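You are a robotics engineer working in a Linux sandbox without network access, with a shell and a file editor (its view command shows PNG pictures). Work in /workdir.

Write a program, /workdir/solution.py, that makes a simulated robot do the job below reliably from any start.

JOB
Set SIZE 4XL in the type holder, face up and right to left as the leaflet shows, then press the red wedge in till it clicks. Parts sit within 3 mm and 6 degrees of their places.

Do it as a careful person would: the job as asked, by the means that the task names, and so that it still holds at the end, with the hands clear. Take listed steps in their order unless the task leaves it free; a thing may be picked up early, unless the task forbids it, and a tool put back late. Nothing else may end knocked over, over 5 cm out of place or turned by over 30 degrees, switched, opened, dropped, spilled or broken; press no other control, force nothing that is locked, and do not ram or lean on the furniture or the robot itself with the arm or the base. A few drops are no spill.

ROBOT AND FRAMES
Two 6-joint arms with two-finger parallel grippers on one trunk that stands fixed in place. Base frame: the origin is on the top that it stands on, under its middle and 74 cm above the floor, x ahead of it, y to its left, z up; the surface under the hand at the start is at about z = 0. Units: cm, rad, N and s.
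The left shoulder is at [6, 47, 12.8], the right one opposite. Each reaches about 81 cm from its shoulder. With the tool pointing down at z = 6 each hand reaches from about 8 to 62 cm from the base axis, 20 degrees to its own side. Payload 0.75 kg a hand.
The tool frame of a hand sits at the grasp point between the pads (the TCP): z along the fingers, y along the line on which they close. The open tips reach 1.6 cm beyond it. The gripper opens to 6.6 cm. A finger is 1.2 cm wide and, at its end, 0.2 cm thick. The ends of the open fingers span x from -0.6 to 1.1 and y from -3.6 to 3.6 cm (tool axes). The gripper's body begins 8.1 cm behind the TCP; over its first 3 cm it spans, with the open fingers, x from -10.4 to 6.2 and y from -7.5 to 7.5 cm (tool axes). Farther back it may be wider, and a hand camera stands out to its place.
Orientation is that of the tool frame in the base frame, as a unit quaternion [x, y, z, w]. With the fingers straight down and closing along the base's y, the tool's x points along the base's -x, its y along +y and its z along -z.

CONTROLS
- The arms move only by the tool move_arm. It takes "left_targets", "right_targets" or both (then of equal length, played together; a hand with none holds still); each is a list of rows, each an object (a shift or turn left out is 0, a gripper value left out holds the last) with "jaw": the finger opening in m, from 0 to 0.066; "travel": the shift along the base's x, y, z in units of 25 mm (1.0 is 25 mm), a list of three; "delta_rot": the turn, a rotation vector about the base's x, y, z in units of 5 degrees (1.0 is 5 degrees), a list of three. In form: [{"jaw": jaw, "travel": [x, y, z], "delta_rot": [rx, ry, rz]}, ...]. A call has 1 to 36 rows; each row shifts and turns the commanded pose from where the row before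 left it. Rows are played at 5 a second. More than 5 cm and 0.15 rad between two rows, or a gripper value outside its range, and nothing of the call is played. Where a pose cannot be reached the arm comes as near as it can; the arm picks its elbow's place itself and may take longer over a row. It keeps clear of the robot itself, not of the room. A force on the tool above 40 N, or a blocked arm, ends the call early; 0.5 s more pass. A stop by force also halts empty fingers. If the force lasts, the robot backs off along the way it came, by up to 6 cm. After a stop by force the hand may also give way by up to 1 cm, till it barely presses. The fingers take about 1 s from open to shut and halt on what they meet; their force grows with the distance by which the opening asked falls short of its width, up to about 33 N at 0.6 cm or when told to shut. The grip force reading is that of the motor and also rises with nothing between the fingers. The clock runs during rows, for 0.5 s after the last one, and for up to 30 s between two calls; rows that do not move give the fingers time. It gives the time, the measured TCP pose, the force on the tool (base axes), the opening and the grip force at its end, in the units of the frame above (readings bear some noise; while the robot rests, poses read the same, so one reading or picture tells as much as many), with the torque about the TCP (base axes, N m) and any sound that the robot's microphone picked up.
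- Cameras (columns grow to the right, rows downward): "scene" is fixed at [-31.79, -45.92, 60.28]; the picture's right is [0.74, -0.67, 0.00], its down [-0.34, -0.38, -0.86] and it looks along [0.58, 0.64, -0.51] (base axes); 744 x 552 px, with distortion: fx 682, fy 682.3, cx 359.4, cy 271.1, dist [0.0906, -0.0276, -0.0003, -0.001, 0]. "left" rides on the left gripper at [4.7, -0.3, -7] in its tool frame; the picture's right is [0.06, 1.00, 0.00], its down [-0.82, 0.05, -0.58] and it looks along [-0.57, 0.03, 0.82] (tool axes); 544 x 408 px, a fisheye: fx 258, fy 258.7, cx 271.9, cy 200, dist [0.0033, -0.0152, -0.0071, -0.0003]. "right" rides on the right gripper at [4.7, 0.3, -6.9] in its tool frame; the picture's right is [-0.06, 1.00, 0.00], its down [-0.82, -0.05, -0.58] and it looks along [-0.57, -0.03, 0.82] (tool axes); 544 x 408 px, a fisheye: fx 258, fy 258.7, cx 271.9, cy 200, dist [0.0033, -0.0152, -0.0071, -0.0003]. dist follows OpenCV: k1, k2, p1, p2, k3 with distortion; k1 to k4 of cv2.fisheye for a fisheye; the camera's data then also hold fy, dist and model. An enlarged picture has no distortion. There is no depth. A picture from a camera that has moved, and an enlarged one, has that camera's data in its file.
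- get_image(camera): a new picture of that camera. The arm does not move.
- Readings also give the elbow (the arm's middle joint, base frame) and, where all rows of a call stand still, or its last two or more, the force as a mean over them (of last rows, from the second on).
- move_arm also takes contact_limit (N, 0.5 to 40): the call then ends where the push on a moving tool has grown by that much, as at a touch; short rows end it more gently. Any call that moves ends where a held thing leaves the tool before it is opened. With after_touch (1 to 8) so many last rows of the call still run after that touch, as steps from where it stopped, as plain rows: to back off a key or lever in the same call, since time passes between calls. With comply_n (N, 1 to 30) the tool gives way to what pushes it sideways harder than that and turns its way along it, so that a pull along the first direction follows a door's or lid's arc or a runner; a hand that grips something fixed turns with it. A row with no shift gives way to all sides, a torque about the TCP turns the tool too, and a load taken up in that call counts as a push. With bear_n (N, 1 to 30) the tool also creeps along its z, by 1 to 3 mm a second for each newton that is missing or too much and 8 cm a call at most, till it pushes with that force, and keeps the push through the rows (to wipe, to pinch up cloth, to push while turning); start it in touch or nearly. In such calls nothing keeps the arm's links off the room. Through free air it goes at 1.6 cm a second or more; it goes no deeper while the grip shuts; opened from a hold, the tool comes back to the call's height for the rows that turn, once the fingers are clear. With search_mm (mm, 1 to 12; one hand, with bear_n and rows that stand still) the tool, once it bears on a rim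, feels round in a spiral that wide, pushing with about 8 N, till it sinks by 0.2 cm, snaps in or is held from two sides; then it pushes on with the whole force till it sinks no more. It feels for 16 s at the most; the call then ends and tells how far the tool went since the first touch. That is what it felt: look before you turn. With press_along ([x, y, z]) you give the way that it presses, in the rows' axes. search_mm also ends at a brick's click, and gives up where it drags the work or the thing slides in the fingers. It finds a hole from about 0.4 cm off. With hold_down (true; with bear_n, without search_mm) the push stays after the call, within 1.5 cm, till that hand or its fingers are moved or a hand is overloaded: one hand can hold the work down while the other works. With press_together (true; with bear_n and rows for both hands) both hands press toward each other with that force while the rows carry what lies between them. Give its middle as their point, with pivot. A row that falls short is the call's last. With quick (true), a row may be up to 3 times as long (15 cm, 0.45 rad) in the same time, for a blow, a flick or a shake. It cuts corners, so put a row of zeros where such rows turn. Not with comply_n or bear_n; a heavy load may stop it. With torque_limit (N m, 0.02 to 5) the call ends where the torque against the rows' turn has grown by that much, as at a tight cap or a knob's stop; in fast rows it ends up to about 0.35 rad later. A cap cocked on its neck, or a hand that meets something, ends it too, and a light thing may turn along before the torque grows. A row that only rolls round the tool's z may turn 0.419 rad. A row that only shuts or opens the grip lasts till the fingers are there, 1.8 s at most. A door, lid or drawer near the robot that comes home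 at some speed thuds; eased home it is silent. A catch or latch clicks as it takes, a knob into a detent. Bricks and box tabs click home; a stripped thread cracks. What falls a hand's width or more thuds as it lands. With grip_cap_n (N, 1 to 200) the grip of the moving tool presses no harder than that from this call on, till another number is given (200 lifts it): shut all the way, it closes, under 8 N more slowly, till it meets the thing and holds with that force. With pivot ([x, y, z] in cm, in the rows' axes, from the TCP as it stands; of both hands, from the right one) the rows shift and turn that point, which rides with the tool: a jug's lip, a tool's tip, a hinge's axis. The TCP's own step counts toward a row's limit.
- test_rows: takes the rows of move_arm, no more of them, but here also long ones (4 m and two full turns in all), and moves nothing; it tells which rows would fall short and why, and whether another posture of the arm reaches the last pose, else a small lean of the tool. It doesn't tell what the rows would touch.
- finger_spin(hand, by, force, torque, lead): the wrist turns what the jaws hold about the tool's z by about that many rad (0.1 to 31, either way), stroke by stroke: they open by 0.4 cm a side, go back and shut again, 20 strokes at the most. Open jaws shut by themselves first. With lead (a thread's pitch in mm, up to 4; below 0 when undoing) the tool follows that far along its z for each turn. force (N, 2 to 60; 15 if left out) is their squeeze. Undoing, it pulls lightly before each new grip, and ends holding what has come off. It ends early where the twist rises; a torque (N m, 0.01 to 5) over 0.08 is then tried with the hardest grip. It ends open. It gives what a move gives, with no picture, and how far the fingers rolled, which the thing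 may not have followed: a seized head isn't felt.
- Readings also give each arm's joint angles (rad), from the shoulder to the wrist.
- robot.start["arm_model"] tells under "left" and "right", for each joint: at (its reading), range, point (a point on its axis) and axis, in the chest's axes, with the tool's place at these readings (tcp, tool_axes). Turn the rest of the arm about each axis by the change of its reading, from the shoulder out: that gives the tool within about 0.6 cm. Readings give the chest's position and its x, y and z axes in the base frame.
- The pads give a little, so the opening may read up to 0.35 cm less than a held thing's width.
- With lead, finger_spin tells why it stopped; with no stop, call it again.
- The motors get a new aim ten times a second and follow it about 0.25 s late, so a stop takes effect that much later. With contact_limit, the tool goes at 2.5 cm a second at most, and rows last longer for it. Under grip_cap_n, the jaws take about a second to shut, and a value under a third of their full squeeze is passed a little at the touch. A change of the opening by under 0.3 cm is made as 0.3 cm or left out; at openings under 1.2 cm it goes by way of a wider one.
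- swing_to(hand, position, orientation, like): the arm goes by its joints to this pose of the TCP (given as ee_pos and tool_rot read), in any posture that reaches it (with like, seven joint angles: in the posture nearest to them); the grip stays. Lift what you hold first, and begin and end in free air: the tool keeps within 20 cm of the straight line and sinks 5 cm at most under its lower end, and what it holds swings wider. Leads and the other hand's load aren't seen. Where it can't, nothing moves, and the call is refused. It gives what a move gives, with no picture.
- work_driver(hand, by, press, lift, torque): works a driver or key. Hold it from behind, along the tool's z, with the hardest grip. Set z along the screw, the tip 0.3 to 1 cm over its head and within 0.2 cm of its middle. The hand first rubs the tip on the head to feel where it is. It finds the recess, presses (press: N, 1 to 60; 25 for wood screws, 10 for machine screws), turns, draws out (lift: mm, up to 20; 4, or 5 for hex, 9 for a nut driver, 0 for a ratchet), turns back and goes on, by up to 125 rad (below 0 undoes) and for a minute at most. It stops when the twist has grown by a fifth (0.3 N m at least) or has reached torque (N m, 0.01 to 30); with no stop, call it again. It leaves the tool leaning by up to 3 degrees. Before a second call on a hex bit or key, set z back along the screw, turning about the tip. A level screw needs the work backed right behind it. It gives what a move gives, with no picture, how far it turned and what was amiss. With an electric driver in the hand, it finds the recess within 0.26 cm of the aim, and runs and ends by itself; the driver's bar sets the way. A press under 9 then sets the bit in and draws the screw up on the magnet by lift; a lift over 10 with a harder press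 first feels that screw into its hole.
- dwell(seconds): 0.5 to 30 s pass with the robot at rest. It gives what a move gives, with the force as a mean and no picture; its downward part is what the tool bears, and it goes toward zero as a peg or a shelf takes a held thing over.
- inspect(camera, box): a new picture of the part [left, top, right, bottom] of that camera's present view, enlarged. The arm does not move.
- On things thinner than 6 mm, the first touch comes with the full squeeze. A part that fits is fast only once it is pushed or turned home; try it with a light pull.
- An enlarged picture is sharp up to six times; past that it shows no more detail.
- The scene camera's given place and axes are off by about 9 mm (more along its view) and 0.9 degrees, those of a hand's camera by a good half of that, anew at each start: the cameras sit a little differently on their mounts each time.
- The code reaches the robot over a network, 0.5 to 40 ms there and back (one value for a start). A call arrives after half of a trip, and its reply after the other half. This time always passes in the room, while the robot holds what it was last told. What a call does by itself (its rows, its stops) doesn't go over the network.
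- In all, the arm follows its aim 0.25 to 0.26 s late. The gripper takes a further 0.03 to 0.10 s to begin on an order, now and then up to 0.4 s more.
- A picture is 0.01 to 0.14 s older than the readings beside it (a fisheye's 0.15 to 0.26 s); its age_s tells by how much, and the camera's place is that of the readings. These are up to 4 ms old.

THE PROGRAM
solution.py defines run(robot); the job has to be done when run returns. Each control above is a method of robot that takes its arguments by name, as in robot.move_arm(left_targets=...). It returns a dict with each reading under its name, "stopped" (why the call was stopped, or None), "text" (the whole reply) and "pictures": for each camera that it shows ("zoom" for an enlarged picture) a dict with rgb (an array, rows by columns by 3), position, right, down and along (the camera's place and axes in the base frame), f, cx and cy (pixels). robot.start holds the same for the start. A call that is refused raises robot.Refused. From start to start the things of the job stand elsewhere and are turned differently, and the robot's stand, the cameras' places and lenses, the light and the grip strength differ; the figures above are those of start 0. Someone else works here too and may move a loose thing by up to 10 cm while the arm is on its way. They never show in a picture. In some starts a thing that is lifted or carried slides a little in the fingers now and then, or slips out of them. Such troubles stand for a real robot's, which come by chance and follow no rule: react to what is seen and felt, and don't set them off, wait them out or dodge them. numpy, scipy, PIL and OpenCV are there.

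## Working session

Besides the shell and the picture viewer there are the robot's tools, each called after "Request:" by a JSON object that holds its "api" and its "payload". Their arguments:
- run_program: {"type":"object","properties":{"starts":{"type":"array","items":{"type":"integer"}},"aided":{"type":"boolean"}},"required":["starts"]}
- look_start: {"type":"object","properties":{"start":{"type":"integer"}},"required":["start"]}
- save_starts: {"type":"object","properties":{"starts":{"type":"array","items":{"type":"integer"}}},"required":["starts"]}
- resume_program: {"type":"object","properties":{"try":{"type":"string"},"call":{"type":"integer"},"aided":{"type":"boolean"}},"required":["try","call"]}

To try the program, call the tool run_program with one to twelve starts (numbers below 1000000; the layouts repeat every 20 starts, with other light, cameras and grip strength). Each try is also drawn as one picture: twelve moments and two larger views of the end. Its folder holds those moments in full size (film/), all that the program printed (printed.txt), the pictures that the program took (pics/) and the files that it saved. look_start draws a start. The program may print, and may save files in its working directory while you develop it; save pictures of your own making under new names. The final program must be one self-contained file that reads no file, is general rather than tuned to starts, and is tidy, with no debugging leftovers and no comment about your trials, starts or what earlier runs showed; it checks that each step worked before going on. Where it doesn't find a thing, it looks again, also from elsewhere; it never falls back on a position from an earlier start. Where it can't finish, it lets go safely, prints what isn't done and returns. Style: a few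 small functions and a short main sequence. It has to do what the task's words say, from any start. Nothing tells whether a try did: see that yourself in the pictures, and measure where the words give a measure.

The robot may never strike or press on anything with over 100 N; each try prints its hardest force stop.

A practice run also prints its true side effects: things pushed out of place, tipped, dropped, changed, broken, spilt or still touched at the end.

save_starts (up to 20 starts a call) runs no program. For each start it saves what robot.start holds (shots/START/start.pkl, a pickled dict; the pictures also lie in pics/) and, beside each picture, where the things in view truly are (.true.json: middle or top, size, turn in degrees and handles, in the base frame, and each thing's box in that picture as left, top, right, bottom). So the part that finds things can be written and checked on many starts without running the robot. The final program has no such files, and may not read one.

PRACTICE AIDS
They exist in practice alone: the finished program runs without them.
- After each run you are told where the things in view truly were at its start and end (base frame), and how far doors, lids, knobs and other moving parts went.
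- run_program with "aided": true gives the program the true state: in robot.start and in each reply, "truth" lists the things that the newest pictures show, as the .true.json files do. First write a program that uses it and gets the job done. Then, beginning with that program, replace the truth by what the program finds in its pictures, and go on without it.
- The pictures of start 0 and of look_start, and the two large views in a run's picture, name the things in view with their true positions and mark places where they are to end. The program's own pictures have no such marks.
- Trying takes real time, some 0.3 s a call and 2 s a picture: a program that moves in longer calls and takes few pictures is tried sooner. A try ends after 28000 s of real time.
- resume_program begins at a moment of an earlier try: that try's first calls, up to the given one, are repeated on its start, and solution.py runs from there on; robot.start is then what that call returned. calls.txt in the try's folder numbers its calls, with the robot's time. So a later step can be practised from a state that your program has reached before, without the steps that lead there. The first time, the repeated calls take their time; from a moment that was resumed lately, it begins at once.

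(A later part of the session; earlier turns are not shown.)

```bash
cd /workdir; cat src/45_spot.py src/50_plan.py
```

```text
# ---------------------------------------------------------------- spotting things in a picture

Blob = collections.namedtuple("Blob", "frame length breadth filled")    # x runs along its length
LOOSE = (1, 1, 1, .06, .06, .1)    # how far a thing may be off a rough pose


class TopView:
    """A picture redrawn on a level plane, as greenness, warmth and brightness relative to the table."""
    SCALE = 20    # pixels a cm

    def __init__(self, view, height):
        self.view = view
        sight = view.camera[:3, :3] @ unit(np.r_[np.array(view.shown.shape[::-1]) / 2 - view.centre, view.f])
        distance = (height - view.eye[2]) / min(sight[2], -0.2)
        half = int(min(distance * 400 / view.f, 18) * self.SCALE)
        self.origin = view.eye + sight * distance - np.array([half, half, 0]) / self.SCALE
        pixels = view.pixels(self.place(np.dstack(np.mgrid[:2 * half, :2 * half][::-1])))
        red, green, blue = cv2.split(cv2.GaussianBlur(view.logs, (0, 0), 0.3 * view.f / distance / self.SCALE))
        tints = np.dstack([green - (red + blue) / 2, red - blue, (red + green + blue) / 3])
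        table = tints[(tints[..., 0] > 0.1) & (tints[..., 1] < 0.45)]
        tints -= np.median(table, axis=0) if len(table) > 5000 else (0.15, 0.1, 4.6)
        self.green, self.warm, self.bright = cv2.split(sample(tints, pixels))
        self.shown = sample(view.shown, pixels) > 0.99

    def place(self, pixels):
        return self.origin + np.insert(np.array(pixels, float), 2, 0, axis=-1) / self.SCALE

    def mask(self, colour):
        if colour == "stroke":
            disc = cv2.getStructuringElement(cv2.MORPH_ELLIPSE, (13, 13))
            return (cv2.morphologyEx(self.bright, cv2.MORPH_TOPHAT, disc) > 0.4) & (self.green > -0.25)
        return {"table": (np.abs(self.green) < 0.075) & (np.abs(self.warm) < 0.3),
                "grey": (self.green < -0.08) & (self.green > -0.24) & (self.warm < 0.22) & (self.bright > -0.35),
                "red": (self.green < -0.3) & (self.warm > 0.3),
                "brass": (self.green > -0.03) & (self.warm > 0.55)}[colour]

    def blobs(self, colour):
        mask = cv2.morphologyEx((self.mask(colour) & self.shown).astype(np.uint8), cv2.MORPH_OPEN, np.ones((3, 3)))
        if colour in ("stroke", "red"):
            mask = cv2.morphologyEx(mask, cv2.MORPH_CLOSE, np.ones((3, 3) if colour == "stroke" else (25, 25)))
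        for contour in cv2.findContours(mask, cv2.RETR_LIST, cv2.CHAIN_APPROX_NONE)[0]:
            centre, size, angle = cv2.minAreaRect(contour)
            if min(size) > 1 and cv2.contourArea(contour, True) < 0:
                yield Blob(pose(self.place(centre)) @ turned(z=angle + 90 * (size[1] > size[0])),
                           (max(size) + 1) / self.SCALE, (min(size) + 1) / self.SCALE,
                           cv2.contourArea(contour) / np.prod(size))


def colour_of(name):
    return {"blank": "grey", "wedge": "red"}.get(name, "brass")


def match_glyphs(view, faces):
    """For each letter, the best score and the part's pose among rough poses of a face's middle."""
    grid = np.dstack([*(np.mgrid[:40, :40] - 19.5) / 16, np.zeros((40, 40))])
    sharpness = view.f / np.linalg.norm(faces[0][:3, 3] - view.eye) / 16
    yellow = cv2.GaussianBlur(view.rgb @ np.float32([0.5, 0.5, -0.3]), (0, 0), 0.4 * sharpness)
    patches = sample(yellow, view.pixels(np.concatenate([carry(face, grid) for face in faces])))
    for name in GLYPHS:
        margin = int(16 - 8 * WIDTH[name])
        template = cv2.resize(glyph_picture(name).astype(np.float32), (32, 32), interpolation=cv2.INTER_AREA)
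        template = cv2.GaussianBlur(template, (3, 3), 0.6)[2:-2, margin:-margin]
        scores = cv2.matchTemplate(patches[:, margin:-margin], template, cv2.TM_CCOEFF_NORMED)
        scores[np.arange(len(scores)) % 40 > 12] = 0
        _, score, _, (column, row) = cv2.minMaxLoc(scores)
        yield score, name, faces[row // 40] @ pose(((row % 40 - 6) / 16, (column - 4) / 16, -FACE))


def spot_letters(top):
    """Name and rough pose of each standing letter."""
    for blob in top.blobs("stroke"):
        if 1.0 < blob.length < 2.2:
            step = 0.07 * np.linalg.norm(blob.frame[:3, 3] - top.view.eye)
            faces = [face @ turned(z=yaw) for face in in_depth(top.view, blob.frame, (0, 0, 0), 2.5 * step, step)
                     for yaw in range(0, 360, 8)]
            score, name, frame = max(match_glyphs(top.view, faces), key=lambda result: result[0])
            if score > 0.8:
                yield name, frame


def spot_blocks(top, colour, letters):
    """Patches of a colour that have a part's size and don't belong to a standing letter."""
    faces = [top.view.pixels(carry(frame, middle(name))) for name, frame in letters]
    for blob in top.blobs(colour):
        cm = top.view.f / np.linalg.norm(blob.frame[:3, 3] - top.view.eye)
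        taken = any(np.linalg.norm(face - top.view.pixels(blob.frame[:3, 3])) < 1.3 * cm for face in faces)
        shaped = blob.filled > 0.7 or colour == "red"
        if 1.3 < blob.length < 4.2 and 0.55 < blob.breadth < 3.2 and shaped and not taken:
            yield blob


def oddness(colour, blob):
    """How unlike a part's upper side a patch is."""
    sides = {"grey": [(1.85, 1), (2, 1.8)], "red": [(2.3, 2)], "brass": [(2.1, 1.8), (2.1, 1.2)]}[colour]
    return min(np.hypot(blob.length - length, blob.breadth - breadth) for length, breadth in sides) \
        + (0 if colour == "red" else 3 * (1 - blob.filled))


def fit_part(view, name, guesses, reach, doubt=LOOSE):
    return register(view, guesses, functools.partial(part_outline, name), doubt, reach)


def refit_part(view, name, frame, reach):
    """The match of a part that is up to reach off a pose. The search goes on while the match is poor."""
    best = fit_part(view, name, in_depth(view, frame, middle(name), reach, 0.35), reach)
    if best.share < 0.85:
        aside = [pose(view.camera[:3, :2] @ shift * reach) for shift in itertools.product((-0.6, 0, 0.6), repeat=2)]
        guesses = [swivelled(name, guess, z=yaw) for shift in aside for yaw in (-3, 3)
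                   for guess in in_depth(view, shift @ frame, middle(name), 0.85 * reach, 0.4)]
        best = best_of(best, fit_part(view, name, guesses, 0.36 * reach))
    if best.share < 0.85:
        guesses = [swivelled(name, guess, x=x, y=y) for x, y in itertools.product((-4, 0, 4), repeat=2)
                   for guess in in_depth(view, best.frame, middle(name), 0.6, 0.3)]
        best = best_of(best, fit_part(view, name, guesses, 0.3))
    return best


def widths(view, plane):
    """How wide a red or brass part is at each 0.01 cm of its height, drawn on the y-z plane of a pose."""
    z, y = np.mgrid[-100:330, -125:125] / 100
    warmth = sample(view.logs[..., 0] - view.logs[..., 2], view.pixels(carry(plane, np.dstack([0 * y, y, z]))))
    return (warmth > 0.55 * np.median(warmth[180:260, 95:155]) + 0.45 * np.percentile(warmth, 20)).sum(axis=1) / 100


def orient(view, name, part):
    """A part's pose, the right way round among those in which its body fills the same space."""
    x, y, _ = carry(inverse(part), view.eye)
    facing = swivelled(name, part, z=90 * round(np.degrees(np.arctan2(y, x)) / 90))
    if name == "wedge" and tilt(part) < 30:    # it tapers toward the foot on two of its sides
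        profile = widths(view, facing @ pose((DEPTH / 2, 0, 0)))
        foot = min(np.argmax(profile > 1), 300)
        return facing if profile[foot + 80] - profile[foot + 15] > 0.13 else facing @ turned(z=90)
    if name in GLYPHS and 30 < tilt(part) < 150:    # the raised letter is narrower than the foot
        profile = widths(view, facing)
        ends = np.flatnonzero(profile > 0.15)
        upended = len(ends) > 100 and profile[ends[5:17]].mean() < profile[ends[-17:-5]].mean()
        return swivelled(name, part, x=180) if upended else part
    turn = {"blank": {"y": 90}, "wedge": {"z": 90}}.get(name, {"z": 0 if name in EITHER_WAY else 180})
    return best_of(*(fit_part(view, name, [guess], 0.1) for guess in (part, swivelled(name, part, **turn)))).frame


def fit_block(view, name, blob):
    """The best match of a part, standing or toppled, to a patch of its colour."""
    matches = []
    for rest in RESTS:
        lying = pose((0, 0, -half_height(name, rest))) @ rest @ pose(-middle(name))
        guesses = [top @ turned(z=yaw) @ lying for top in in_depth(view, blob.frame, (0, 0, 0), 2.4, 0.8)
                   for yaw in range(0, 360, 10 if name == "wedge" else 90)]
        matches.append(fit_part(view, name, guesses, 0.9 if name == "wedge" else 0.4, (1, 1, 1, .15, .15, .15)))
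        if name not in GLYPHS and matches[0].share > {"blank": 0.85, "wedge": 0.65}[name]:
            break
    return max(matches, key=lambda match: match.share + 0.05 * (match is matches[0]))


def recognise(view, name, height):
    """The pose of a part in a close picture, or None."""
    top = TopView(view, height)
    letters = list(spot_letters(top))
    frames = [frame for letter, frame in letters if letter == name]
    frames = frames or [fit_block(view, name, blob).frame for blob in spot_blocks(top, colour_of(name), letters)]
    matches = [refit_part(view, name, frame, 0.75) for frame in frames]
    best = max(matches, key=lambda match: match.share, default=None)
    return best.frame if best and best.share > (0.8 if name == "blank" else 0.65) else None


def spot_holder(top):
    """Matches of the holder, found by the red patch at its left end."""
    for blob in top.blobs("red"):
        if 1.4 < blob.length < 3 and 0.5 < blob.breadth < 1.5:
            guesses = [patch @ turned(z=yaw + side) @ pose((0, -6.14, -RIM)) for side in (0, 180) for yaw in (-4, 0, 4)
                       for patch in in_depth(top.view, pose(-3 * unit(blob.frame[:3, 3] - top.view.eye)) @ blob.frame,
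                                             (0, 0, 0), 2.4, 0.8)]
            yield register(top.view, guesses, holder_outline, LOOSE, 0.5)


def refit_holder(view, frame, row):
    """The match of the holder when it is a few cm and degrees off a pose."""
    outline = functools.partial(holder_outline, row=row)
    guesses = [guess @ turned(z=yaw) for x in (-2, 0, 2) for y in np.arange(-2.4, 2.5, 1.2) for yaw in (-4, 0, 4)
               for guess in in_depth(view, frame @ pose((x, y, 0)), (0, 0, RIM), 1.6, 0.8)]
    best = register(view, guesses, outline, LOOSE, 1.5)
    for x, pitch in 2 * [(0, 0), (0.7, 0), (-0.7, 0), (0, 3), (0, -3)]:    # it has many edges that look alike
        heading = pose(turn=(0, 0, offset(frame, best.frame)[5])) @ frame @ turned(x=pitch)
        rim = pose(carry(best.frame, (x, 0, RIM)), heading[:3, :3])
        guesses = [rim @ pose((0, y, z - RIM)) for y in np.arange(-0.9, 1, 0.3) for z in (-0.5, 0, 0.5)]
        best = max(best, register(view, guesses, outline, LOOSE, 0.2), key=lambda match: match.share)
        if best.share > 0.92:
            break
    return best


def spot_set_part(view, holder, name):
    """A part's pose in the holder's frame if it stands in the slot, at its seat or a little short of it."""
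    def outline(eye):
        edges = part_outline(name, eye)
        return edges[edges[:, 0, 2] > SHOULDER[name] + (0.01 if name in GLYPHS else -0.01)]

    guesses = [holder @ pose((x, y, 0)) @ seat(name) for x in (-0.1, 0, 0.1) for y in np.arange(-0.3, 0.7, 0.1)]
    match = register(view, guesses, outline, (.2, .3, .15, .02, .02, .05), 0)
    place = inverse(holder) @ match.frame
    miss = offset(seat(name), place) - (0, 0.2, 0, 0, 0, 0)
    print(f' {name[0]}{match.share * 100:.0f}', offset(seat(name), place)[:3] if match.share < .85 or np.abs(miss).max() > .3 else f'{miss[1] + .2:.2f}', end='')  # DEBUG
    return place if match.share > 0.65 and (np.abs(miss) < (.25, .6, .35, .1, .1, .15)).all() else None

# ---------------------------------------------------------------- the bench: looking and getting about

BODY = np.array([(x, side * y, z) for side in (1, -1) for x, y, z in (
    (3, 7.5, -8.1), (-3, 7.5, -8.1), (6.2, 3, -8.1), (-6, 3, -8.5), (-10.4, 3, -9.5), (-10.4, 0, -9.5), (5.7, 0, -7))])
FINGERS = np.concatenate([finger_corners(side, 2.7, length)[4:] for side in (1, -1) for length in (4, 6)])
SHOULDERS = np.array([(6, 47, 6), (6, -47, 6)])
CRUISE = 14.5    # a height of the TCP at which a held part passes over everything
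CELLS = [(26, 5), (25, -15), (42, -17), (42, -34), (25, -34), (9, -30), (9, -15), (12, 0),
         (42, 0), (42, 17), (25, 20), (42, 34), (25, 34), (9, 30), (9, 16)]
LOOKALIKES = {    # pieces of the holder that have a part's colour
    "wedge": [box((-1.7, 5.75, RIM), (1.7, 6.65, RIM))],
    "blank": [box((-x, -y, 0), (x, y, z)) for x, y, z in ((1.73, 6.6, RIM), (3.44, 7.52, 0.82), (1.19, 9.77, 0.54))]}
Lead = collections.namedtuple("Lead", "kind point oddness")


def cruising(tool):
    return raised(tool, max(0, CRUISE - tool[2, 3]))


def off_mast(points):
    """The distances from the robot's mast, which leans back."""
    return np.hypot(points[:, 0] + 0.4 * np.maximum(points[:, 2] - 9, 0), points[:, 1])


def reaches(hand, tool, spare=1):
    return all(hand.arm.posture(hand.as_read(frame), spare) is not None for frame in (cruising(tool), tool))


def close_up(hand, name, part, reach):
    return hand.picture(carry(part, middle(name)), (3.2 if name == "wedge" else 2.1) + reach)


class Bench:
    """The two hands and what they have seen of the table."""
    CORNER = np.array([-15, -60])    # of the map, whose cells are 1 cm wide

    def __init__(self, robot):
        self.hands = [Hand(robot, "right"), Hand(robot, "left")]
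        self.holder = None
        self.row = []    # the poses of the parts that are set, in the holder's frame
        self.strays = []    # parts that have to come out again because one before them is missing
        self.tried = []    # the grips that have been tried on the present part, each with its place
        self.locked = False
        self.leads = []
        self.bare = np.zeros((80, 120), np.uint8)
        self.gaps = np.zeros((80, 120))    # how far the table is bare round each cell

    def cells(self, points):
        return tuple(np.clip(np.rint(points[..., :2] - self.CORNER).astype(int), 0, (79, 119)).T)

    def room(self, tool, at_holder=False):
        """How far the gripper keeps off the table, the things on it and the robot."""
        points = carry(tool, BODY if at_holder else np.r_[BODY, FINGERS])
        z, wrist = points[:, 2], carry(tool, [(0, 0, -8), (0, 0, -19)])
        margins = [z - np.where(self.gaps[self.cells(points)] > 1.5, 1.2, 3.8),
                   off_mast(points) - np.where(z < 12, 6, 4.5), off_mast(wrist) - 8.7,
                   np.linalg.norm(wrist[0] - SHOULDERS, axis=1) - 19]
        if self.holder is not None:
            local = carry(inverse(self.holder), points)
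            margins += [(np.abs(local) - (2, 6.9, 7.3)).max(axis=1),
                        np.maximum(14 + 0.6 * z - local[:, 0], z - 28)]    # the leaflet
        return np.concatenate(margins).min()

    def other(self, hand):
        return self.hands[hand is self.hands[0]]

    def holding(self):
        return next((hand for hand in self.hands if hand.held is not None), None)

    def park(self, hand):
        spot = pose((22, 33 * hand.sign, 24)) @ DOWN
        if np.linalg.norm(offset(hand.tool, spot)[:3]) > 4:
            hand.move(cruising(hand.tool))
            hand.move(pose((max(0, 16 - hand.tool[0, 3]), 3 * hand.sign, 0)) @ hand.tool)
            hand.move(spot)

    def travel(self, hand, tool):
        """Go up, across and down to a pose, in front of the mast and with the other hand out of the way."""
        self.park(self.other(hand))
        start, end = cruising(hand.tool), cruising(tool)
        if np.linalg.norm(offset(start, end) / [5, 5, 50, .4, .4, .4]) > 1:
            ahead = [pose((max(0, 16 - frame[0, 3]), 0, 0)) @ frame for frame in (start, end)]
            for stop in [start, *ahead, end]:
                far = np.linalg.norm(offset(hand.tool, stop) / [1, 1, 1, .1, .1, .1]) > 2
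                if far and hand.arm.posture(hand.as_read(stop), 0) is not None:
                    hand.move(stop)
        hand.move(tool)

    def viewpoints(self, hand, point, distance):
        """The tool poses from which a hand's camera looks down on a point, each with a measure of awkwardness."""
        for lean, yaw in itertools.product((0, 15, -15, 28), range(-180, 180, 30)):
            sight = pose(point) @ turned(z=yaw) @ turned(y=-lean) @ DOWN @ turned(y=-12)
            tool = sight @ pose((0, 0, -distance)) @ turned(y=12) @ pose(-hand.lens[:3, 3])
            if self.room(tool) > 1 and reaches(hand, tool):
                yield abs(lean) / 5 + abs(hand.arm.posture(hand.as_read(tool))[5] - hand.joints[5]), tool

    def look(self, point, distance, radius, hands=None):
        """Take a picture of a point from above, best with the first or the nearer hand. Returns hand and view."""
        hands = hands or sorted(self.hands, key=lambda hand: -hand.sign * point[1])
        options = [(effort + 5 * rank, hand, tool) for rank, hand in enumerate(hands)
                   for effort, tool in self.viewpoints(hand, point, distance)]
        if not options:
            return None, None
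        _, hand, tool = min(options, key=lambda option: option[0])
        self.travel(hand, tool)
        return hand, hand.picture(point, radius)

    def survey(self, cell, hands=None):
        """Look over a stretch of the table and note what it shows. Returns the new leads."""
        hand, view = self.look((cell[0], cell[1], 2), 30, 13.5, hands)
        if view is None:
            return []
        top = TopView(view, 2.3)
        if self.holder is None:
            match = max(spot_holder(top), key=lambda match: match.share, default=None)
            self.holder = hand.level(match.frame) if match and match.share > 0.7 else None
        self.chart(view)
        letters = list(spot_letters(top))
        leads = [Lead(name, carry(frame, (0, 0, FACE)), 0) for name, frame in letters]
        leads += [Lead(colour, blob.frame[:3, 3], 0.1 + oddness(colour, blob))
                  for colour in ("grey", "red", "brass") for blob in spot_blocks(top, colour, letters)]
        self.leads += leads
        return leads

    def chart(self, view):
        """Note where a picture shows bare table."""
        ground = TopView(view, 0)
        grid = np.dstack(np.mgrid[:80, :120]) + self.CORNER
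        pixels = (grid - ground.origin[:2]) * ground.SCALE
        shown, bare = (sample(cv2.blur(mask.astype(np.float32), (20, 20)), pixels)
                       for mask in (ground.shown, ground.mask("table")))
        self.bare[shown > 0.99] = bare[shown > 0.99] > 0.7
        self.gaps = cv2.distanceTransform(self.bare, cv2.DIST_L2, 5)

    def printed(self, lead):
        """Whether a lead lies on the label or the leaflet, or is off the bench."""
        x, y, _ = carry(inverse(self.holder), lead.point)
        on_label = lead.kind in GLYPHS and lead.point[2] < 1.5 and abs(x - 10.5) < 4 and abs(y) < 8
        return on_label or x > 19 or abs(lead.point[1]) > 44

    def failures(self, point):
        """How often the present part has been tried for round a point."""
        return sum(np.linalg.norm((point - place)[:2]) < 3.5 for _, place in self.tried)

    def distrust(self, lead):
        return lead.oddness + self.failures(lead.point) + (lead.kind in ("grey", "red") and self.over_holder(lead.point, 3))

    def find(self, name):
        """Follow up the leads to a part, then search the table anew. Returns the hand that sees it and its pose."""
        known = [lead.point for lead in self.leads if lead.kind == name] or [(25, 0, 0)]
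        cells = sorted(CELLS, key=lambda cell: np.hypot(*np.subtract(cell, known[-1][:2])))
        rounds = itertools.chain([self.leads[::-1]], map(self.survey, [known[-1]] + cells + cells[::-1]))
        for count, leads in enumerate(rounds):
            tried = []
            for lead in sorted(leads, key=self.distrust):
                fresh = all(np.linalg.norm((lead.point - point)[:2]) > 3 for point in tried)
                likely = lead.kind in (name, colour_of(name)) and lead.oddness < (1.2 if count <= len(cells) else 3)
                if likely and fresh and not self.printed(lead) and len(tried) < 4:
                    tried.append(lead.point)
                    hand, part = self.examine(name, lead.point)
                    if part is not None:
                        return hand, part
        raise Trouble("it is nowhere to be seen")

    def examine(self, name, point, hands=None):
        """Look closely for a part round a point. Returns the hand that looked and the part's pose or None."""
        point = np.array([point[0], point[1], 6.7 if self.over_holder(point) else 2.3])
        hand, view = self.look(point, 18, 6, hands)
        if view and name in LOOKALIKES and self.over_holder(point, 7):
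            holder = refit_holder(hand.picture(carry(self.holder, (0, 0, RIM)), 8.5), self.holder, self.row)
            for piece in LOOKALIKES[name] if holder.share > 0.6 else ():
                view.hide(carry(holder.frame, piece))
        part = view and recognise(view, name, point[2])
        if part is not None:
            part = laid_flat(name, orient(close_up(hand, name, part, 0.3), name, part))
            self.note(name, part)
        return hand, part

    def over_holder(self, point, margin=0):
        return (np.abs(carry(inverse(self.holder), point)[:2]) - margin < (2, 6.9)).all()

    def note(self, name, part):
        self.leads = [lead for lead in self.leads if lead.kind != name] + [Lead(name, carry(part, middle(name)), -1)]


# ---------------------------------------------------------------- choosing grips

Grip = collections.namedtuple("Grip", "hand held steps effort")    # held: the part's pose in the tool frame
BITE = 0.7    # how far the fingertips reach down a part's sides


def holds(name, part):
    """The ways to hold a part as it stands or lies, each with the tool's lean and a measure of awkwardness."""
    for across, angle, flip in itertools.product((0, 90), range(-180, 180, 10), (1, -1)):
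        turn = turned(z=across) @ turned(x=angle) @ turned(z=90 * flip) @ DOWN
        lean = tilt(part @ turn @ DOWN)
        camera_low = (part @ turn)[2, 0] < -0.1
        if abs((part @ turn)[2, 1]) > 0.5 or lean > (36 if tilt(part) < 30 or camera_low else 57):
            continue
        if tilt(part) < 30:    # the fingers must not overhang the side that will meet the row
            flare = np.tan(np.radians(angle) + np.arctan(0.194 if flip > 0 else 0.335))
            overhang = 0.5 / np.cos(np.radians(angle)) + BITE * flare - WIDTH[name] / 2
            free = across or name == ROW[0]
            tip = (0, 0 if free else np.clip(overhang, 0, WIDTH[name] / 2), SHOULDER[name] - BITE)
        else:
            half = half_height(name, part)
            tip = middle(name) + part[2, :3] * max(half - BITE, 0.25 + 0.5 * np.sin(np.radians(lean)) - half)
        yield inverse(pose(tip) @ turn @ pose((0, 0, -TIP))), lean / 30 + 0.2 * ((part @ turn)[2, 0] > 0.1) + across / 300


def rests(name, held):
    """The ways in which a held part can be put on the table, most upright first, as poses over the origin."""
    for rest in RESTS:
        part = pose((0, 0, half_height(name, rest))) @ rest @ pose(-middle(name))
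        if carry(part @ inverse(held), BODY)[:, 2].min() > 1.2:
            yield part


def steps_left(bench, hand, name, held, spare=1):
    """0 if a part can be set from this hold, else how many times at least it has to be put down."""
    tool = inverse(held)
    lean = np.degrees(np.arctan2(tool[1, 2], -tool[2, 2]))    # toward the row's start
    seated = bench.holder @ seat(name) @ tool
    slack = 8 * (1 - spare)
    if abs(tool[0, 1]) > 0.95 and -31 - slack < lean < (31 if name == ROW[0] else 21) + slack:
        if bench.room(seated, at_holder=True) > -slack / 10 and reaches(hand, seated, spare):
            return 0
    return 1 + min((round(tilt(part) / 90) for part in rests(name, held)), default=3)


def grips(bench, name, part, hands, spare=1):
    """The ways to hold a part, best first, whether or not they can be reached where it is."""
    options = []
    for hand, (held, effort) in itertools.product(hands, holds(name, part)):
        steps = steps_left(bench, hand, name, held, spare)
        inward = held[0, 1] * seat(name)[1, 3] < 0    # the camera would not be over the slot's nearer end
        options.append(Grip(hand, held, steps, effort + inward * (0.5 if name == "wedge" else 0.15)))
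    return sorted(options, key=lambda grip: (grip.steps, grip.effort))


def choose_grip(bench, name, part, hands):
    """The best grip that can be reached, and the part's pose that it refers to."""
    def cost(option):
        grip, twin = option
        room = bench.room(raised(twin, -lowest * (lowest < 0.9)) @ inverse(grip.held), in_slot)
        failures = sum(old.hand is grip.hand and np.allclose(old.held, grip.held, atol=0.3) for old, _ in bench.tried)
        return 5 * grip.steps + grip.effort + failures + 12 * max(0, -room)

    lowest = carry(part, corners(name))[:, 2].min()
    in_slot = bench.over_holder(part[:3, 3])
    twins = [part]
    if name == "blank" and tilt(part) > 60:    # either end of it may go up
        twins.append(swivelled(name, part, x=180))
    elif name in EITHER_WAY:
        twins = [twin for twin in (part, swivelled(name, part, z=180)) if not in_slot or twin[1, 1] > -0.5]
    for grip, twin in sorted(((grip, twin) for twin in twins for grip in grips(bench, name, twin, hands)), key=cost):
        if reaches(grip.hand, twin @ inverse(grip.held)):
            return grip, twin
    raise Trouble("it is out of reach")


def choose_rest(bench, hand, name, steps):
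    """A pose on bare table for the held part, from which it can be taken in a better grip."""
    spots = [np.array([x, y, 0]) for x in range(12, 46, 2) for y in range(-38, 40, 2)]
    spots = [spot for spot in spots if bench.gaps[bench.cells(spot)] > 4 and not bench.failures(spot)
             and np.linalg.norm(spot - SHOULDERS, axis=1).min() > 26]
    spots.sort(key=lambda spot: np.linalg.norm(spot[:2] - hand.tool[:2, 3]) - 4 * min(bench.gaps[bench.cells(spot)], 8))
    fallback = None
    for spare in (1.8, 1.1):
        for rest in rests(name, hand.held):
            better = [grip for grip in grips(bench, name, rest, bench.hands, spare) if grip.steps < steps][:12]
            for spot, yaw in itertools.product(spots, range(0, 360, 20)):
                part = pose(spot) @ turned(z=yaw) @ rest
                ways = [(grip.hand, part @ inverse(grip.held)) for grip in better]
                tool = part @ inverse(hand.held)
                if fallback is None and bench.room(tool) > 0 and reaches(hand, tool):
                    fallback = part
                if any(reaches(other, way, spare) and bench.room(way) > 0 for other, way in ways) \
                        and bench.room(tool) > 0 and reaches(hand, tool):
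                    return part
    if fallback is None:
        raise Trouble("there is no room to put it down")
    return fallback
```

```bash
cd /workdir; cat src/60_work.py; cat dev/debug.py; cat dev/lib.py
```

```text
# ---------------------------------------------------------------- taking and putting down

OPEN = 2.7


def measure(hand, name, part, reach):
    """A part's match in a close picture, given that it is up to reach off a pose."""
    match = refit_part(close_up(hand, name, part, reach), name, part, reach)
    if match.share < 0.58:
        raise Trouble("it is not where it was")
    return match


def squared(held):
    """A part's pose in the tool frame, as the closed pads leave it: centred and flat between them."""
    across = np.argmax(np.abs(held[1, :3]))
    axis = held[:3, across] * np.sign(held[1, across])
    held = pose(held[:3, 3], pose(turn=np.cross(axis, (0, 1, 0)))[:3, :3] @ held[:3, :3])
    return pose((0, -carry(held, (0, 0, 1))[1], 0)) @ held


def pinched(name, held):
    """Whether the pads have a part between them."""
    pad, ends = carry(inverse(held), (0, 0, TIP - 0.2)), corners(name)[[0, -1]]
    return np.linalg.norm(pad - np.clip(pad, *ends)) < 0.45


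def fit_held(view, name, tool, held):
    """The match of a part between the pads, where it may have slid or swivelled from a pose in the tool frame."""
    across = np.abs(held[1, :3])
    doubt = np.r_[0.3 - 0.29 * across, 0.006 + 0.06 * across]
    best = fit_part(view, name, [tool @ squared(held)], 0, doubt)
    for angles, reach, enough in ((range(-9, 10, 9), 0.5, 0.78), (range(-45, 46, 9), 1.3, 0.62)):
        if best.share < enough:
            guesses = [tool @ squared(inverse(tool) @ guess) for angle in angles
                       for guess in in_depth(view, tool @ turned(y=angle) @ held, middle(name), reach, 0.24)]
            match = fit_part(view, name, guesses, (0, reach), doubt)
            if match.merit > best.merit + 4 and pinched(name, inverse(tool) @ match.frame):
                best = match
    return best


def measure_held(hand, name):
    match = fit_held(close_up(hand, name, hand.tool @ hand.held, 0.5), name, hand.tool, hand.held)
    if match.share < 0.45:
        raise Trouble("it does not show in the fingers")
    hand.held = inverse(hand.tool) @ match.frame


def measure_resting(hand, name, part, reach):
    """Measure a part that rests on something. One that stands also shows which way is up."""
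    part, share, _ = measure(hand, name, part, reach)
    return hand.level(part) if tilt(part) < 30 and share > 0.72 else laid_flat(name, part)


def over(name, part, grip, height):
    """The tool pose of a grip, raised till the fingertips are so high over the part."""
    grasp = part @ inverse(grip.held)
    return raised(grasp, carry(part, corners(name))[:, 2].max() + height - carry(grasp, (0, 0, TIP))[2])


def draw_near(bench, name, part, grip):
    """Go to a few cm over a part. Returns its pose as seen from there."""
    bench.travel(grip.hand, over(name, part, grip, 3))
    return measure_resting(grip.hand, name, part, 2.5)


def aim(name, part, grip):
    """Bring the open fingers to rest just over a part. Returns its pose."""
    for _ in range(5):
        grip.hand.settle(over(name, part, grip, 0.9), 0.14)
        part = measure_resting(grip.hand, name, part, 0.5)
        if (np.abs(offset(grip.hand.tool, over(name, part, grip, 0.9))) < (.2, .2, .35, .09, .09, .09)).all():
            return part
    raise Trouble("the fingers could not be brought over it")


def grasp(name, part, grip):
    """Lower the fingers round a part, close them and lift it."""
    hand, tool = grip.hand, part @ inverse(grip.held)
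    hand.move(tool, pace=0.4)
    if hand.tool[2, 3] - tool[2, 3] > 0.5:
        raise Trouble("the fingers did not get down to it")
    part = measure(hand, name, part, 0.4).frame
    miss = offset(hand.tool, part @ inverse(grip.held))
    print(' miss', miss[:3], end='')  # DEBUG
    if abs(miss[2]) > 0.3:
        hand.shift((0, 0, max(miss[2], miss[2] / 2)), pace=0.2)
    held = inverse(hand.tool) @ part
    hand.jaw(0)
    if abs(hand.width + 0.12 - np.abs(squared(held)[1, :3]) @ (DEPTH, WIDTH[name], FACE)) > 0.3:
        raise Trouble("the fingers did not close on it as they should")
    hand.held = held
    hand.shift((0, 0, 3), pace=0.7)


def pick(bench, name):
    """Find a part and take it. Returns the hand that holds it."""
    hand, part = bench.find(name)
    grip, part = choose_grip(bench, name, part, bench.hands)
    if grip.hand is not hand:
        hand, seen = grip.hand, bench.examine(name, part[:3, 3], [grip.hand])[1]
        grip, part = choose_grip(bench, name, part if seen is None else seen, [hand])
    hand.jaw(OPEN)
    if name == "wedge" and tilt(part) < 30:    # which way round it stands shows only from the side
        part = draw_near(bench, name, part, grip)
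        grip, part = choose_grip(bench, name, orient(close_up(hand, name, part, 0), name, part), [hand])
    bench.tried.append((grip, part[:3, 3]))
    grasp(name, aim(name, draw_near(bench, name, part, grip), grip), grip)
    return hand


def release(bench, hand, name):
    bench.note(name, hand.tool @ hand.held)
    bench.tried, hand.held = [], None
    hand.jaw(hand.width + 1.5)
    hand.shift((0, 0, 3.5), pace=0.6)


def put_down(bench, hand, name, steps):
    """Stand or lay the held part on bare table, where it can be taken in a grip with fewer steps left."""
    bench.survey(choose_rest(bench, hand, name, steps)[:2, 3], [hand])
    part = choose_rest(bench, hand, name, steps)
    bench.tried.append((Grip(hand, hand.held, steps, 0), part[:3, 3]))
    bench.travel(hand, raised(part, 6) @ inverse(hand.held))
    with contextlib.suppress(Trouble):
        measure_held(hand, name)
    hand.move(raised(part, 2.2) @ inverse(hand.held), pace=1)
    hand.bear_down(3)
    release(bench, hand, name)


# ---------------------------------------------------------------- setting the row

HOVER = 2.7    # a height over the seat that is clear of the row


def holder_view(bench, hand, along, radius):
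    view = hand.picture(carry(bench.holder, (0, along, RIM)), radius)
    if hand.held is not None:
        view.hide(carry(hand.tool @ hand.held, corners(ROW[len(bench.row)])))
    return view


def sight_holder(bench, hand, view):
    """Find the holder anew, as a hand sees it from where it is. Returns its pose in that view."""
    match = refit_holder(view, bench.holder, bench.row)
    print(f" H{match.share:.2f}", end="")  # DEBUG
    if match.share < 0.75:
        raise Trouble("the holder does not show clearly")
    bench.holder = hand.level(match.frame)
    return match.frame


def sight_slot(bench, hand, along):
    """Refine the holder's pose from close by, where only its place across the slot shows well."""
    guesses = [bench.holder @ pose((x, 0, 0)) for x in np.arange(-1.2, 1.3, 0.08)]
    match = register(holder_view(bench, hand, along, 6), guesses, functools.partial(holder_outline, row=bench.row),
                     (.3, .003, .15, .0003, .015, .03), 0)
    if match.share < 0.4:
        raise Trouble("the slot does not show clearly")
    print(f' s{match.share * 100:.0f}', end='')  # DEBUG
    bench.holder = match.frame


def held_miss(bench, hand, place):
    """How far the held part is past a pose in the holder's frame."""
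    return offset(place, inverse(bench.holder) @ hand.tool @ hand.held)


def bring(bench, hand, place, pace):
    hand.move(bench.holder @ place @ inverse(hand.held), pace)


def rise(bench, hand, entry):
    hand.shift((0, 0, HOVER - held_miss(bench, hand, entry)[2]), pace=0.6)


def line_up(bench, hand, name, entry):
    """Bring the held part to rest just over the slot. Returns False if something is in its way."""
    bring(bench, hand, raised(entry, HOVER + 0.8), 1.5)
    sight_slot(bench, hand, entry[1, 3])
    measure_held(hand, name)
    for attempt in range(6):
        hand.settle(bench.holder @ raised(entry, HOVER) @ inverse(hand.held), (.2, .07, .25))
        bring(bench, hand, raised(entry, 1.4), 0.25)
        if held_miss(bench, hand, entry)[2] > 1.85:
            return False
        sight_slot(bench, hand, entry[1, 3])
        measure_held(hand, name)
        miss = held_miss(bench, hand, raised(entry, 1.4))
        print('', miss[:3], end='')  # DEBUG
        if (np.abs(miss) < np.array([.11, .3, .5, .06, .035, .04]) * (1 + attempt // 3)).all():
            return True
        rise(bench, hand, entry)
    raise Trouble("it could not be lined up with the slot")


def sink(bench, hand, name, force):
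    """Set the held part on the slot's floor, feeling for the slot if it is on the rim. Returns whether it is down."""
    hand.bear_down(force)
    if not hand.clicked and held_miss(bench, hand, seat(name))[2] > 0.4:
        print(' rim', held_miss(bench, hand, seat(name))[:3], end='')  # DEBUG
        hand.feel_for_hole()
        hand.bear_down(force)
    print(' down', held_miss(bench, hand, seat(name))[:3], end='')  # DEBUG
    return hand.clicked or held_miss(bench, hand, seat(name))[2] < 0.45


def slide_past(bench, hand, name, past):
    """Slide the held part along the slot, aiming so far past its seat."""
    way = past - held_miss(bench, hand, seat(name))[1]
    if way * past > 0:
        hand.shift(bench.holder[:3, 1] * way + (0, 0, 0.05), pace=0.15)
    print(' slid', held_miss(bench, hand, seat(name))[:3], end='')  # DEBUG


def lower(bench, hand, name):
    """Lower the held part into the slot and seat it: a type against the row, the wedge against the slot's end."""
    _, short, height = held_miss(bench, hand, seat(name))[:3]
    if name != "wedge":
        hand.shift((0, 0, 0.2 - height), pace=0.25)
    elif short > 0.15:    # the wedge has no room beside its seat
        slide_past(bench, hand, name, -0.05)
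    if not sink(bench, hand, name, 4):
        return False
    slide_past(bench, hand, name, 0.25 if name == "wedge" else -0.12)
    return sink(bench, hand, name, 3)


def sight_end(bench, hand, name):
    """Carry the held part over the holder and find that, from where one of its ends shows beside the fingers."""
    tool = bench.holder @ raised(seat(name), 7) @ inverse(hand.held)
    lens = inverse(bench.holder) @ tool @ pose(hand.lens[:3, 3])
    end = 7 * np.sign(lens[1, 0])
    way = end - (lens[1, 3] + (4 - lens[2, 3]) * lens[1, 2] / lens[2, 2])
    stops = (pose(bench.holder[:3, 1] * way * share) @ tool for share in (1, 0.7, 0.4))
    bench.travel(hand, next((stop for stop in stops if reaches(hand, stop, 0.3)), tool))
    sight_holder(bench, hand, holder_view(bench, hand, end / 2, 10))


def insert(bench, hand, name):
    sight_end(bench, hand, name)
    short = max([0] + [place[1, 3] - seat(other)[1, 3] for other, place in zip(ROW, bench.row)][-1:])
    hand.clicked = False
    for gap in (0, 0.5) if name == "wedge" else (0.8, 1.2):
        entry = pose((0, short + gap, 0)) @ seat(name)
        if line_up(bench, hand, name, entry) and lower(bench, hand, name):
            return
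        rise(bench, hand, entry)
    raise Trouble("it would not go into the slot")


def press_home(bench, hand):
    """Press the wedge in. If it does not click, ease off, move it toward the slot's end and press harder."""
    for force in (17, 21, 26):
        hand.bear_down(force)
        if hand.clicked:
            return
        print(' no click', held_miss(bench, hand, seat("wedge"))[:3], end='')  # DEBUG
        hand.bear_down(3)
        hand.shift(0.35 * bench.holder[:3, 1], pace=0.15)
    raise Trouble("it did not click")


def look_at_row(bench, hands, seen):
    """Look at the holder from above and add the parts that stand in it as they should to those seen."""
    hand, view = bench.look(carry(bench.holder, (0, 0, FLOOR + FACE)), 17, 9.5, hands)
    if view is not None:
        holder = sight_holder(bench, hand, view)
        for name in ROW[:len(bench.row)]:
            place = None if name in seen else spot_set_part(view, holder, name)
            if place is not None:
                seen[name] = place


def check_row(bench, hand):
    """Cut the row back to the parts that are seen in their places, by one hand or the other."""
    names = ROW[:len(bench.row)]
    seen = {"blank": seat("blank")} if "blank" in names[:-1] else {}    # it hardly shows between two letters
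    for hands in ([hand, bench.other(hand)], [bench.other(hand)]):
        if len(seen) < len(names):
            with contextlib.suppress(Trouble):
                look_at_row(bench, hands, seen)
    print('')  # DEBUG
    bench.row = [seen[name] for name in itertools.takewhile(seen.__contains__, names)]
    bench.strays = [name for name in names[len(bench.row):] if name in seen]


def set_part(bench, name):
    """Bring a part to its seat, or to a place on the table where no single grip leads there."""
    hand = bench.holding() or pick(bench, name)
    measure_held(hand, name)
    steps = steps_left(bench, hand, name, hand.held, spare=0.4)
    print('\n' + name, hand.side, 'steps', steps, 'tip', carry(inverse(hand.held), (0, 0, TIP)), 'z', inverse(hand.held)[:3, 2], 'cam', hand.held[0, 1].round(), end='')  # DEBUG
    if steps or bench.strays:
        put_down(bench, hand, name, max(steps, 1))
        bench.strays = bench.strays[:-1]
        print(' put down')  # DEBUG
        return
    insert(bench, hand, name)
    if name == "wedge":
        press_home(bench, hand)
        bench.locked = True
    bench.row.append(seat(name))
    release(bench, hand, name)
    check_row(bench, hand)


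def recover(bench, name):
    """After a mishap: rise clear, and note where a part that has slipped out will have come down."""
    for hand in bench.hands:
        with contextlib.suppress(Trouble):
            if hand.held is not None:
                hand.jaw(0)
                if hand.width < 0.4:
                    bench.note(name, hand.tool @ hand.held)
                    hand.held = None
            if hand.held is None:
                hand.jaw(max(hand.width, OPEN))
            hand.shift((0, 0, np.clip(CRUISE - hand.tool[2, 3], 0, 4)), pace=0.7)


# ---------------------------------------------------------------- the job

def get_ready(bench):
    """Calibrate the cameras and look over the whole table."""
    for hand in bench.hands:
        bench.park(hand)
    for hand in bench.hands:
        for _ in range(4):
            if calibrate(hand) > 0.8:
                break
            hand.shift((-3, 2 * hand.sign, 0))
        hand.jaw(6.6)
    for cell in itertools.chain(CELLS, itertools.takewhile(lambda _: bench.holder is None, np.add(CELLS, 5))):
        bench.survey(cell)
    if bench.holder is None:
        raise Trouble("the holder was not found")


def set_row(bench):
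    """Set one part after the other, till the wedge has locked the row."""
    tries = collections.Counter()
    while not bench.locked:
        name = (bench.strays or [ROW[len(bench.row)]])[-1]
        tries[name] += 1
        if tries[name] > 12:
            if bench.holding():
                put_down(bench, bench.holding(), name, 1)
            raise Trouble(f"too many tries with {name}")
        try:
            set_part(bench, name)
        except (Trouble, ValueError, cv2.error) as trouble:
            print(f"{name}: {trouble}")
            recover(bench, name)


def run(robot):
    bench = Bench(robot)
    try:
        get_ready(bench)
        set_row(bench)
    except Trouble as trouble:
        print(f"Stopped: {trouble}")
    for hand in bench.hands:
        with contextlib.suppress(Trouble):
            bench.park(hand)
    missing = ROW[len(bench.row):]
    print(f"Not seen in place: {', '.join(missing)}" if missing else "The row is set and the wedge has clicked.")

# ---- dev hooks
import pickle, sys
np.set_printoptions(precision=2, suppress=True, linewidth=200)
LOG = []
_View_init = View.__init__
def _init(self, picture, camera):
    _View_init(self, picture, camera)
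    p = dict(picture); p['rgb'] = cv2.imencode('.jpg', p['rgb'], [1, 95, cv2.IMWRITE_JPEG_SAMPLING_FACTOR, cv2.IMWRITE_JPEG_SAMPLING_FACTOR_444])[1]
    self.entry = dict(pic=p, camera=camera, fits=[], tag='')
    LOG.append(self.entry)
    if len(LOG) % 40 == 0: _dump()
View.__init__ = _init
def _mask(view):
    view.entry['shown'] = cv2.imencode('.png', (view.shown * 255).astype(np.uint8))[1]
_register = register
def register(view, guesses, outline, doubt, reach):
    m = _register(view, guesses, outline, doubt, reach); f, q = m[:2]
    view.entry['fits'].append(dict(frame=f, q=q, guess=guesses[len(guesses) // 2], edges=outline(carry(inverse(f), view.eye)).astype(np.float32)))
    _mask(view)
    return m
_picture = Hand.picture
def _pic(self, point, radius):
    v = _picture(self, point, radius)
    f = sys._getframe(1)
    while f.f_code.co_name in ('close_up', 'look'): f = f.f_back
    v.entry.update(side=self.side, tool=self.tool, reading=self.reading, width=self.width, mount=self.mount, held=self.held,
                   tag=f.f_code.co_name, clock=self.reply['clock'], point=np.array(point), row=list(BENCH[0].row) if BENCH else [],
                   holder=BENCH[0].holder if BENCH else None)
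    _mask(v)
    return v
Hand.picture = _pic
BENCH = []
_Bench_init = Bench.__init__
def _binit(self, robot):
    _Bench_init(self, robot); BENCH.append(self)
Bench.__init__ = _binit
_play_rows = Hand.play_rows
def _pr(self, rows, **o):
    global NOW
    try: _play_rows(self, rows, **o)
    finally: NOW = self.reply['clock']
Hand.play_rows = _pr
NOW = 0
_print = print
def print(*a, **k):
    _print(*a, **k)
    if k.get('end') is None and a and str(a[0]).strip(): _print(f'      @{NOW:.0f} pic {len(LOG)}')
def _dump():
    with open('log.pkl', 'wb') as f: pickle.dump(LOG, f)
_run = run
def run(robot):
    try:
        _run(robot)
    finally:
        _dump()
# keep the reply short: details go to a file, troubles to stdout
import io
_DETAIL = open('detail.txt', 'w')
def print(*a, **k):
    s = io.StringIO(); _print(*a, file=s, **k); s = s.getvalue()
    if s.endswith('\n'): s = s[:-1] + f' @{NOW:.0f} p{len(LOG)}\n'
    _DETAIL.write(s); _DETAIL.flush()
    if sys._getframe(1).f_code.co_name in ('set_row', 'run'): _print(s[:90] + s[90:][-16:], end='')
import sys,pickle,glob,cv2,numpy as np,time
sys.path.insert(0,'/workdir/dev')
from show import mont
np.set_printoptions(precision=2,suppress=True,linewidth=220)
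exec(''.join(open(f).read() for f in sorted(glob.glob('/workdir/src/*.py'))))
NAME={'letter s type':'S','letter i type':'I','letter z type':'Z','letter e type':'E','figure four type':'4','letter x type':'X','letter l type':'L','letter t type':'T','letter m type':'M','blank type':'blank','locking wedge':'wedge'}
def load(r): return pickle.load(open(f'/workdir/runs/{r}/log.pkl','rb'))
def view(e):
    p=dict(e['pic']); p['rgb']=cv2.imdecode(p['rgb'],1)
    v=View(p,e['tool']@e['mount']@inverse(e['tool'])@camera_pose(p))
    for s in(1,-1): v.hide(carry(e['tool'],finger_corners(s,e['width'],5)))
    return v
def draw(v,frame,edges,im=None,col=(255,0,255)):
    im=v.rgb.copy() if im is None else im
    for u in v.pixels(carry(frame,edges[:,0])):
        if np.abs(u).max()<5000: cv2.circle(im,tuple(np.rint(u*8).astype(int)),7,col,-1,cv2.LINE_AA,3)
    return im
def view2(e):
    p=dict(e['pic']); p['rgb']=cv2.imdecode(p['rgb'],1)
    v=View(p,e['camera'] if 'camera' in e else e['correction']@camera_pose(p)); v.shown=cv2.imdecode(e['shown'],0).astype(np.float32)/255
    return v
def overlay(e):
    v=view2(e); im=v.rgb.copy()
    for f,c in zip(e['fits'],[(255,0,255),(0,255,255),(255,255,0),(0,255,0)]*20):
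        E=f['edges']; draw(v,f['frame'],E[v.shows(carry(f['frame'],E[:,0]))] if len(E) else E,im,c)
    return im
def rebuild(run,upto):
    class R: start=pickle.load(open(f"/workdir/shots/{int(run.split('start')[1])%20}/start.pkl",'rb'))
    b=Bench(R); L=load(run)
    for e in L[:upto+1]:
        if e['tag']=='survey': b.chart(view2(e))
        h=b.hands[e['side']=='left']; h.skew=e['tool'][:3,:3]@e['reading'][:3,:3].T; h.reading=e['reading']; h.held=e['held']
        b.holder=e['holder']; b.row=e['row']
    return b,L
```

```bash
cd /workdir; export OMP_NUM_THREADS=1; ls runs | tail -20; cat dev/ls.py dev/m.py; grep -n -B3 -A3 "did not get down" runs/031_start{4,9,7}/detail.txt | cut -c1-300
```

```text
023_start8
024_start0
024_start15
024_start5
024_start8
025_start15
026_start15
027_start15
028_start8
029_start8
030_start1
030_start17
030_start18
030_start8
031_start10
031_start11
031_start2
031_start4
031_start7
031_start9
exec(open('/workdir/dev/lib.py').read())
L=load(sys.argv[1]); a,b=(map(float,sys.argv[2:4]) if len(sys.argv)>2 else (0,1e9))
print(' | '.join(f"{i} {e['side'][0]} {e['tag'][:7]} t{e['clock']:.0f} "+','.join(f"{f['q']*100:.0f}" for f in e['fits'][-3:]) for i,e in enumerate(L) if a<=e['clock']<=b))
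exec(open('/workdir/dev/lib.py').read())
# m.py cols size run:idx,idx ...   (best fit of each picture only)
ims=[];tags=[]
for a in sys.argv[3:]:
    r,ii=a.split(':'); L=load(r.replace('s','_start'))
    for i in map(int,ii.split(',')):
        e=L[i]; f=dict(e); fits=e['fits']
        if fits: f['fits']=[fits[-1]] if e['tag'] in('examine',) else sorted(fits,key=lambda f:-f['q'])[:1] if len(fits[0]['edges'])>250 and e['tag']!='look_at_row' else fits[-4:]
        ims.append(overlay(f)); tags.append(f"{r}:{i} {e['tag'][:9]} "+' '.join(f"{x['q']*100:.0f}" for x in f['fits']))
mont(ims,'/workdir/dev/a.png',int(sys.argv[1]),int(sys.argv[2]),tags)
runs/031_start4/detail.txt-6-Z right steps 0 tip [-0.01  0.29  1.44] z [ 0.    0.18 -0.98] cam -1.0 H0.95 s80 s62 [-0.07 -0.18 -0.06] down [-0.    0.85 -0.05] slid [-0.14  0.09 -0.06] down [-0.14  0.04 -0.05] H0.99 S100 0.01 I100 0.01 Z99 0.02 @304 p53
runs/031_start4/detail.txt-7- miss [-0.01 -0.12 -0.07]
runs/031_start4/detail.txt-8-E left steps 0 tip [-0.01  0.08  1.38] z [ 0.   -0.17 -0.99] cam 1.0 H0.88 s92 s88 [ 0.09 -0.04 -0.08] down [0.05 0.67 0.1 ] slid [0.02 0.08 0.09] down [0.03 0.05 0.1 ] H0.98 S97 -0.02 I100 -0.01 Z99 0.01 E96 0.04 @362 p65
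runs/031_start4/detail.txt:9:blank: the fingers did not get down to it @397 p71
runs/031_start4/detail.txt-10- miss [ 0.01 -0.04  0.02]
runs/031_start4/detail.txt-11-blank left steps 0 tip [0.   0.49 1.5 ] z [-0.   -0.03 -1.  ] cam 1.0 H0.98 s84 s87 [ 0.02  0.16 -0.1 ] down [ 0.01  0.89 -0.02] slid [ 0.01  0.21 -0.03] down [-0.02  0.17 -0.01] H0.98 S97 -0.03 I100 -0.01 Z99 0.01 E96 0.04 b100 0.28 @444 p83
runs/031_start4/detail.txt-12- miss [ 0.07  0.04 -0.14]
--
runs/031_start9/detail.txt-6-Z right steps 0 tip [-0.    0.08  1.25] z [ 0.   -0.01 -1.  ] cam -1.0 H0.97 s87 s70 [-0.06 -0.    0.09] down [-0.09  0.87  0.01] slid [-0.03  0.05  0.05] down [-0.02  0.01  0.05] H0.98 S100 0.03 I100 0.05 Z99 0.05 @289 p56
runs/031_start9/detail.txt-7- miss [0.01 0.07 0.03]
runs/031_start9/detail.txt-8-E left steps 0 tip [-0.01  0.02  1.34] z [ 0.   -0.17 -0.99] cam 1.0 H0.85 s96 s92 [0.02 0.05 0.05] down [-0.03  0.73  0.03] slid [-0.03  0.09  0.02] down [-0.02  0.07  0.02] H0.99 S100 -0.10 I100 -0.08 Z99 -0.07 E100 0.02 @351 p68
runs/031_start9/detail.txt:9:blank: the fingers did not get down to it @368 p72
runs/031_start9/detail.txt-10- miss [0.11 0.06 0.02]
runs/031_start9/detail.txt-11-blank left steps 0 tip [-0.    0.01  1.34] z [-0.   -0.17 -0.99] cam -1.0 H0.96 s89 s88 [-0.09  0.    0.18] down [ 0.05  0.74 -0.35] slid [ 0.05  0.08 -0.36] down [ 0.04  0.08 -0.35] H0.99 S99 -0.04 I100 -0.02 Z99 -0.02 E100 -0.00 b100 0.04 @430 p84
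runs/031_start9/detail.txt-12- miss [-0.01  0.06  0.04]
--
runs/031_start7/detail.txt-13-4 right steps 0 tip [-0.    0.47  1.3 ] z [-0.    0.34 -0.94] cam -1.0 H0.91 s88 s79 [ 0.05 -0.02 -0.11] down [-0.08  0.95 -0.01] slid [-0.14  0.11  0.01] down [-0.15  0.09  0.01] H0.97 S100 -0.05 I100 -0.02 Z99 -0.02 E100 -0.00 497 0.01 @674 p119
runs/031_start7/detail.txt-14- miss [ 0.14 -0.05 -0.04]
runs/031_start7/detail.txt-15-X left steps 0 tip [0.   0.14 1.35] z [-0. -0. -1.] cam 1.0 H0.97 s74 s81 [ 0.03 -0.02 -0.22] down [-0.03  0.85 -0.05] slid [-0.02  0.19 -0.08] down [-0.02  0.13 -0.06] H0.96 S99 -0.04 I100 -0.03 Z99 -0.02 E100 -0.01 497 0.00 X100 0.09 @736 p132
runs/031_start7/detail.txt:16:L: the fingers did not get down to it @771 p138
runs/031_start7/detail.txt-17- miss [-0.02 -0.05 -0.39]
runs/031_start7/detail.txt-18-L right steps 1 tip [0.   0.35 1.89] z [ 0.    0.02 -1.  ] cam -1.0 put down @822 p146
runs/031_start7/detail.txt-19- miss [ 0.09 -0.02  0.16]
```

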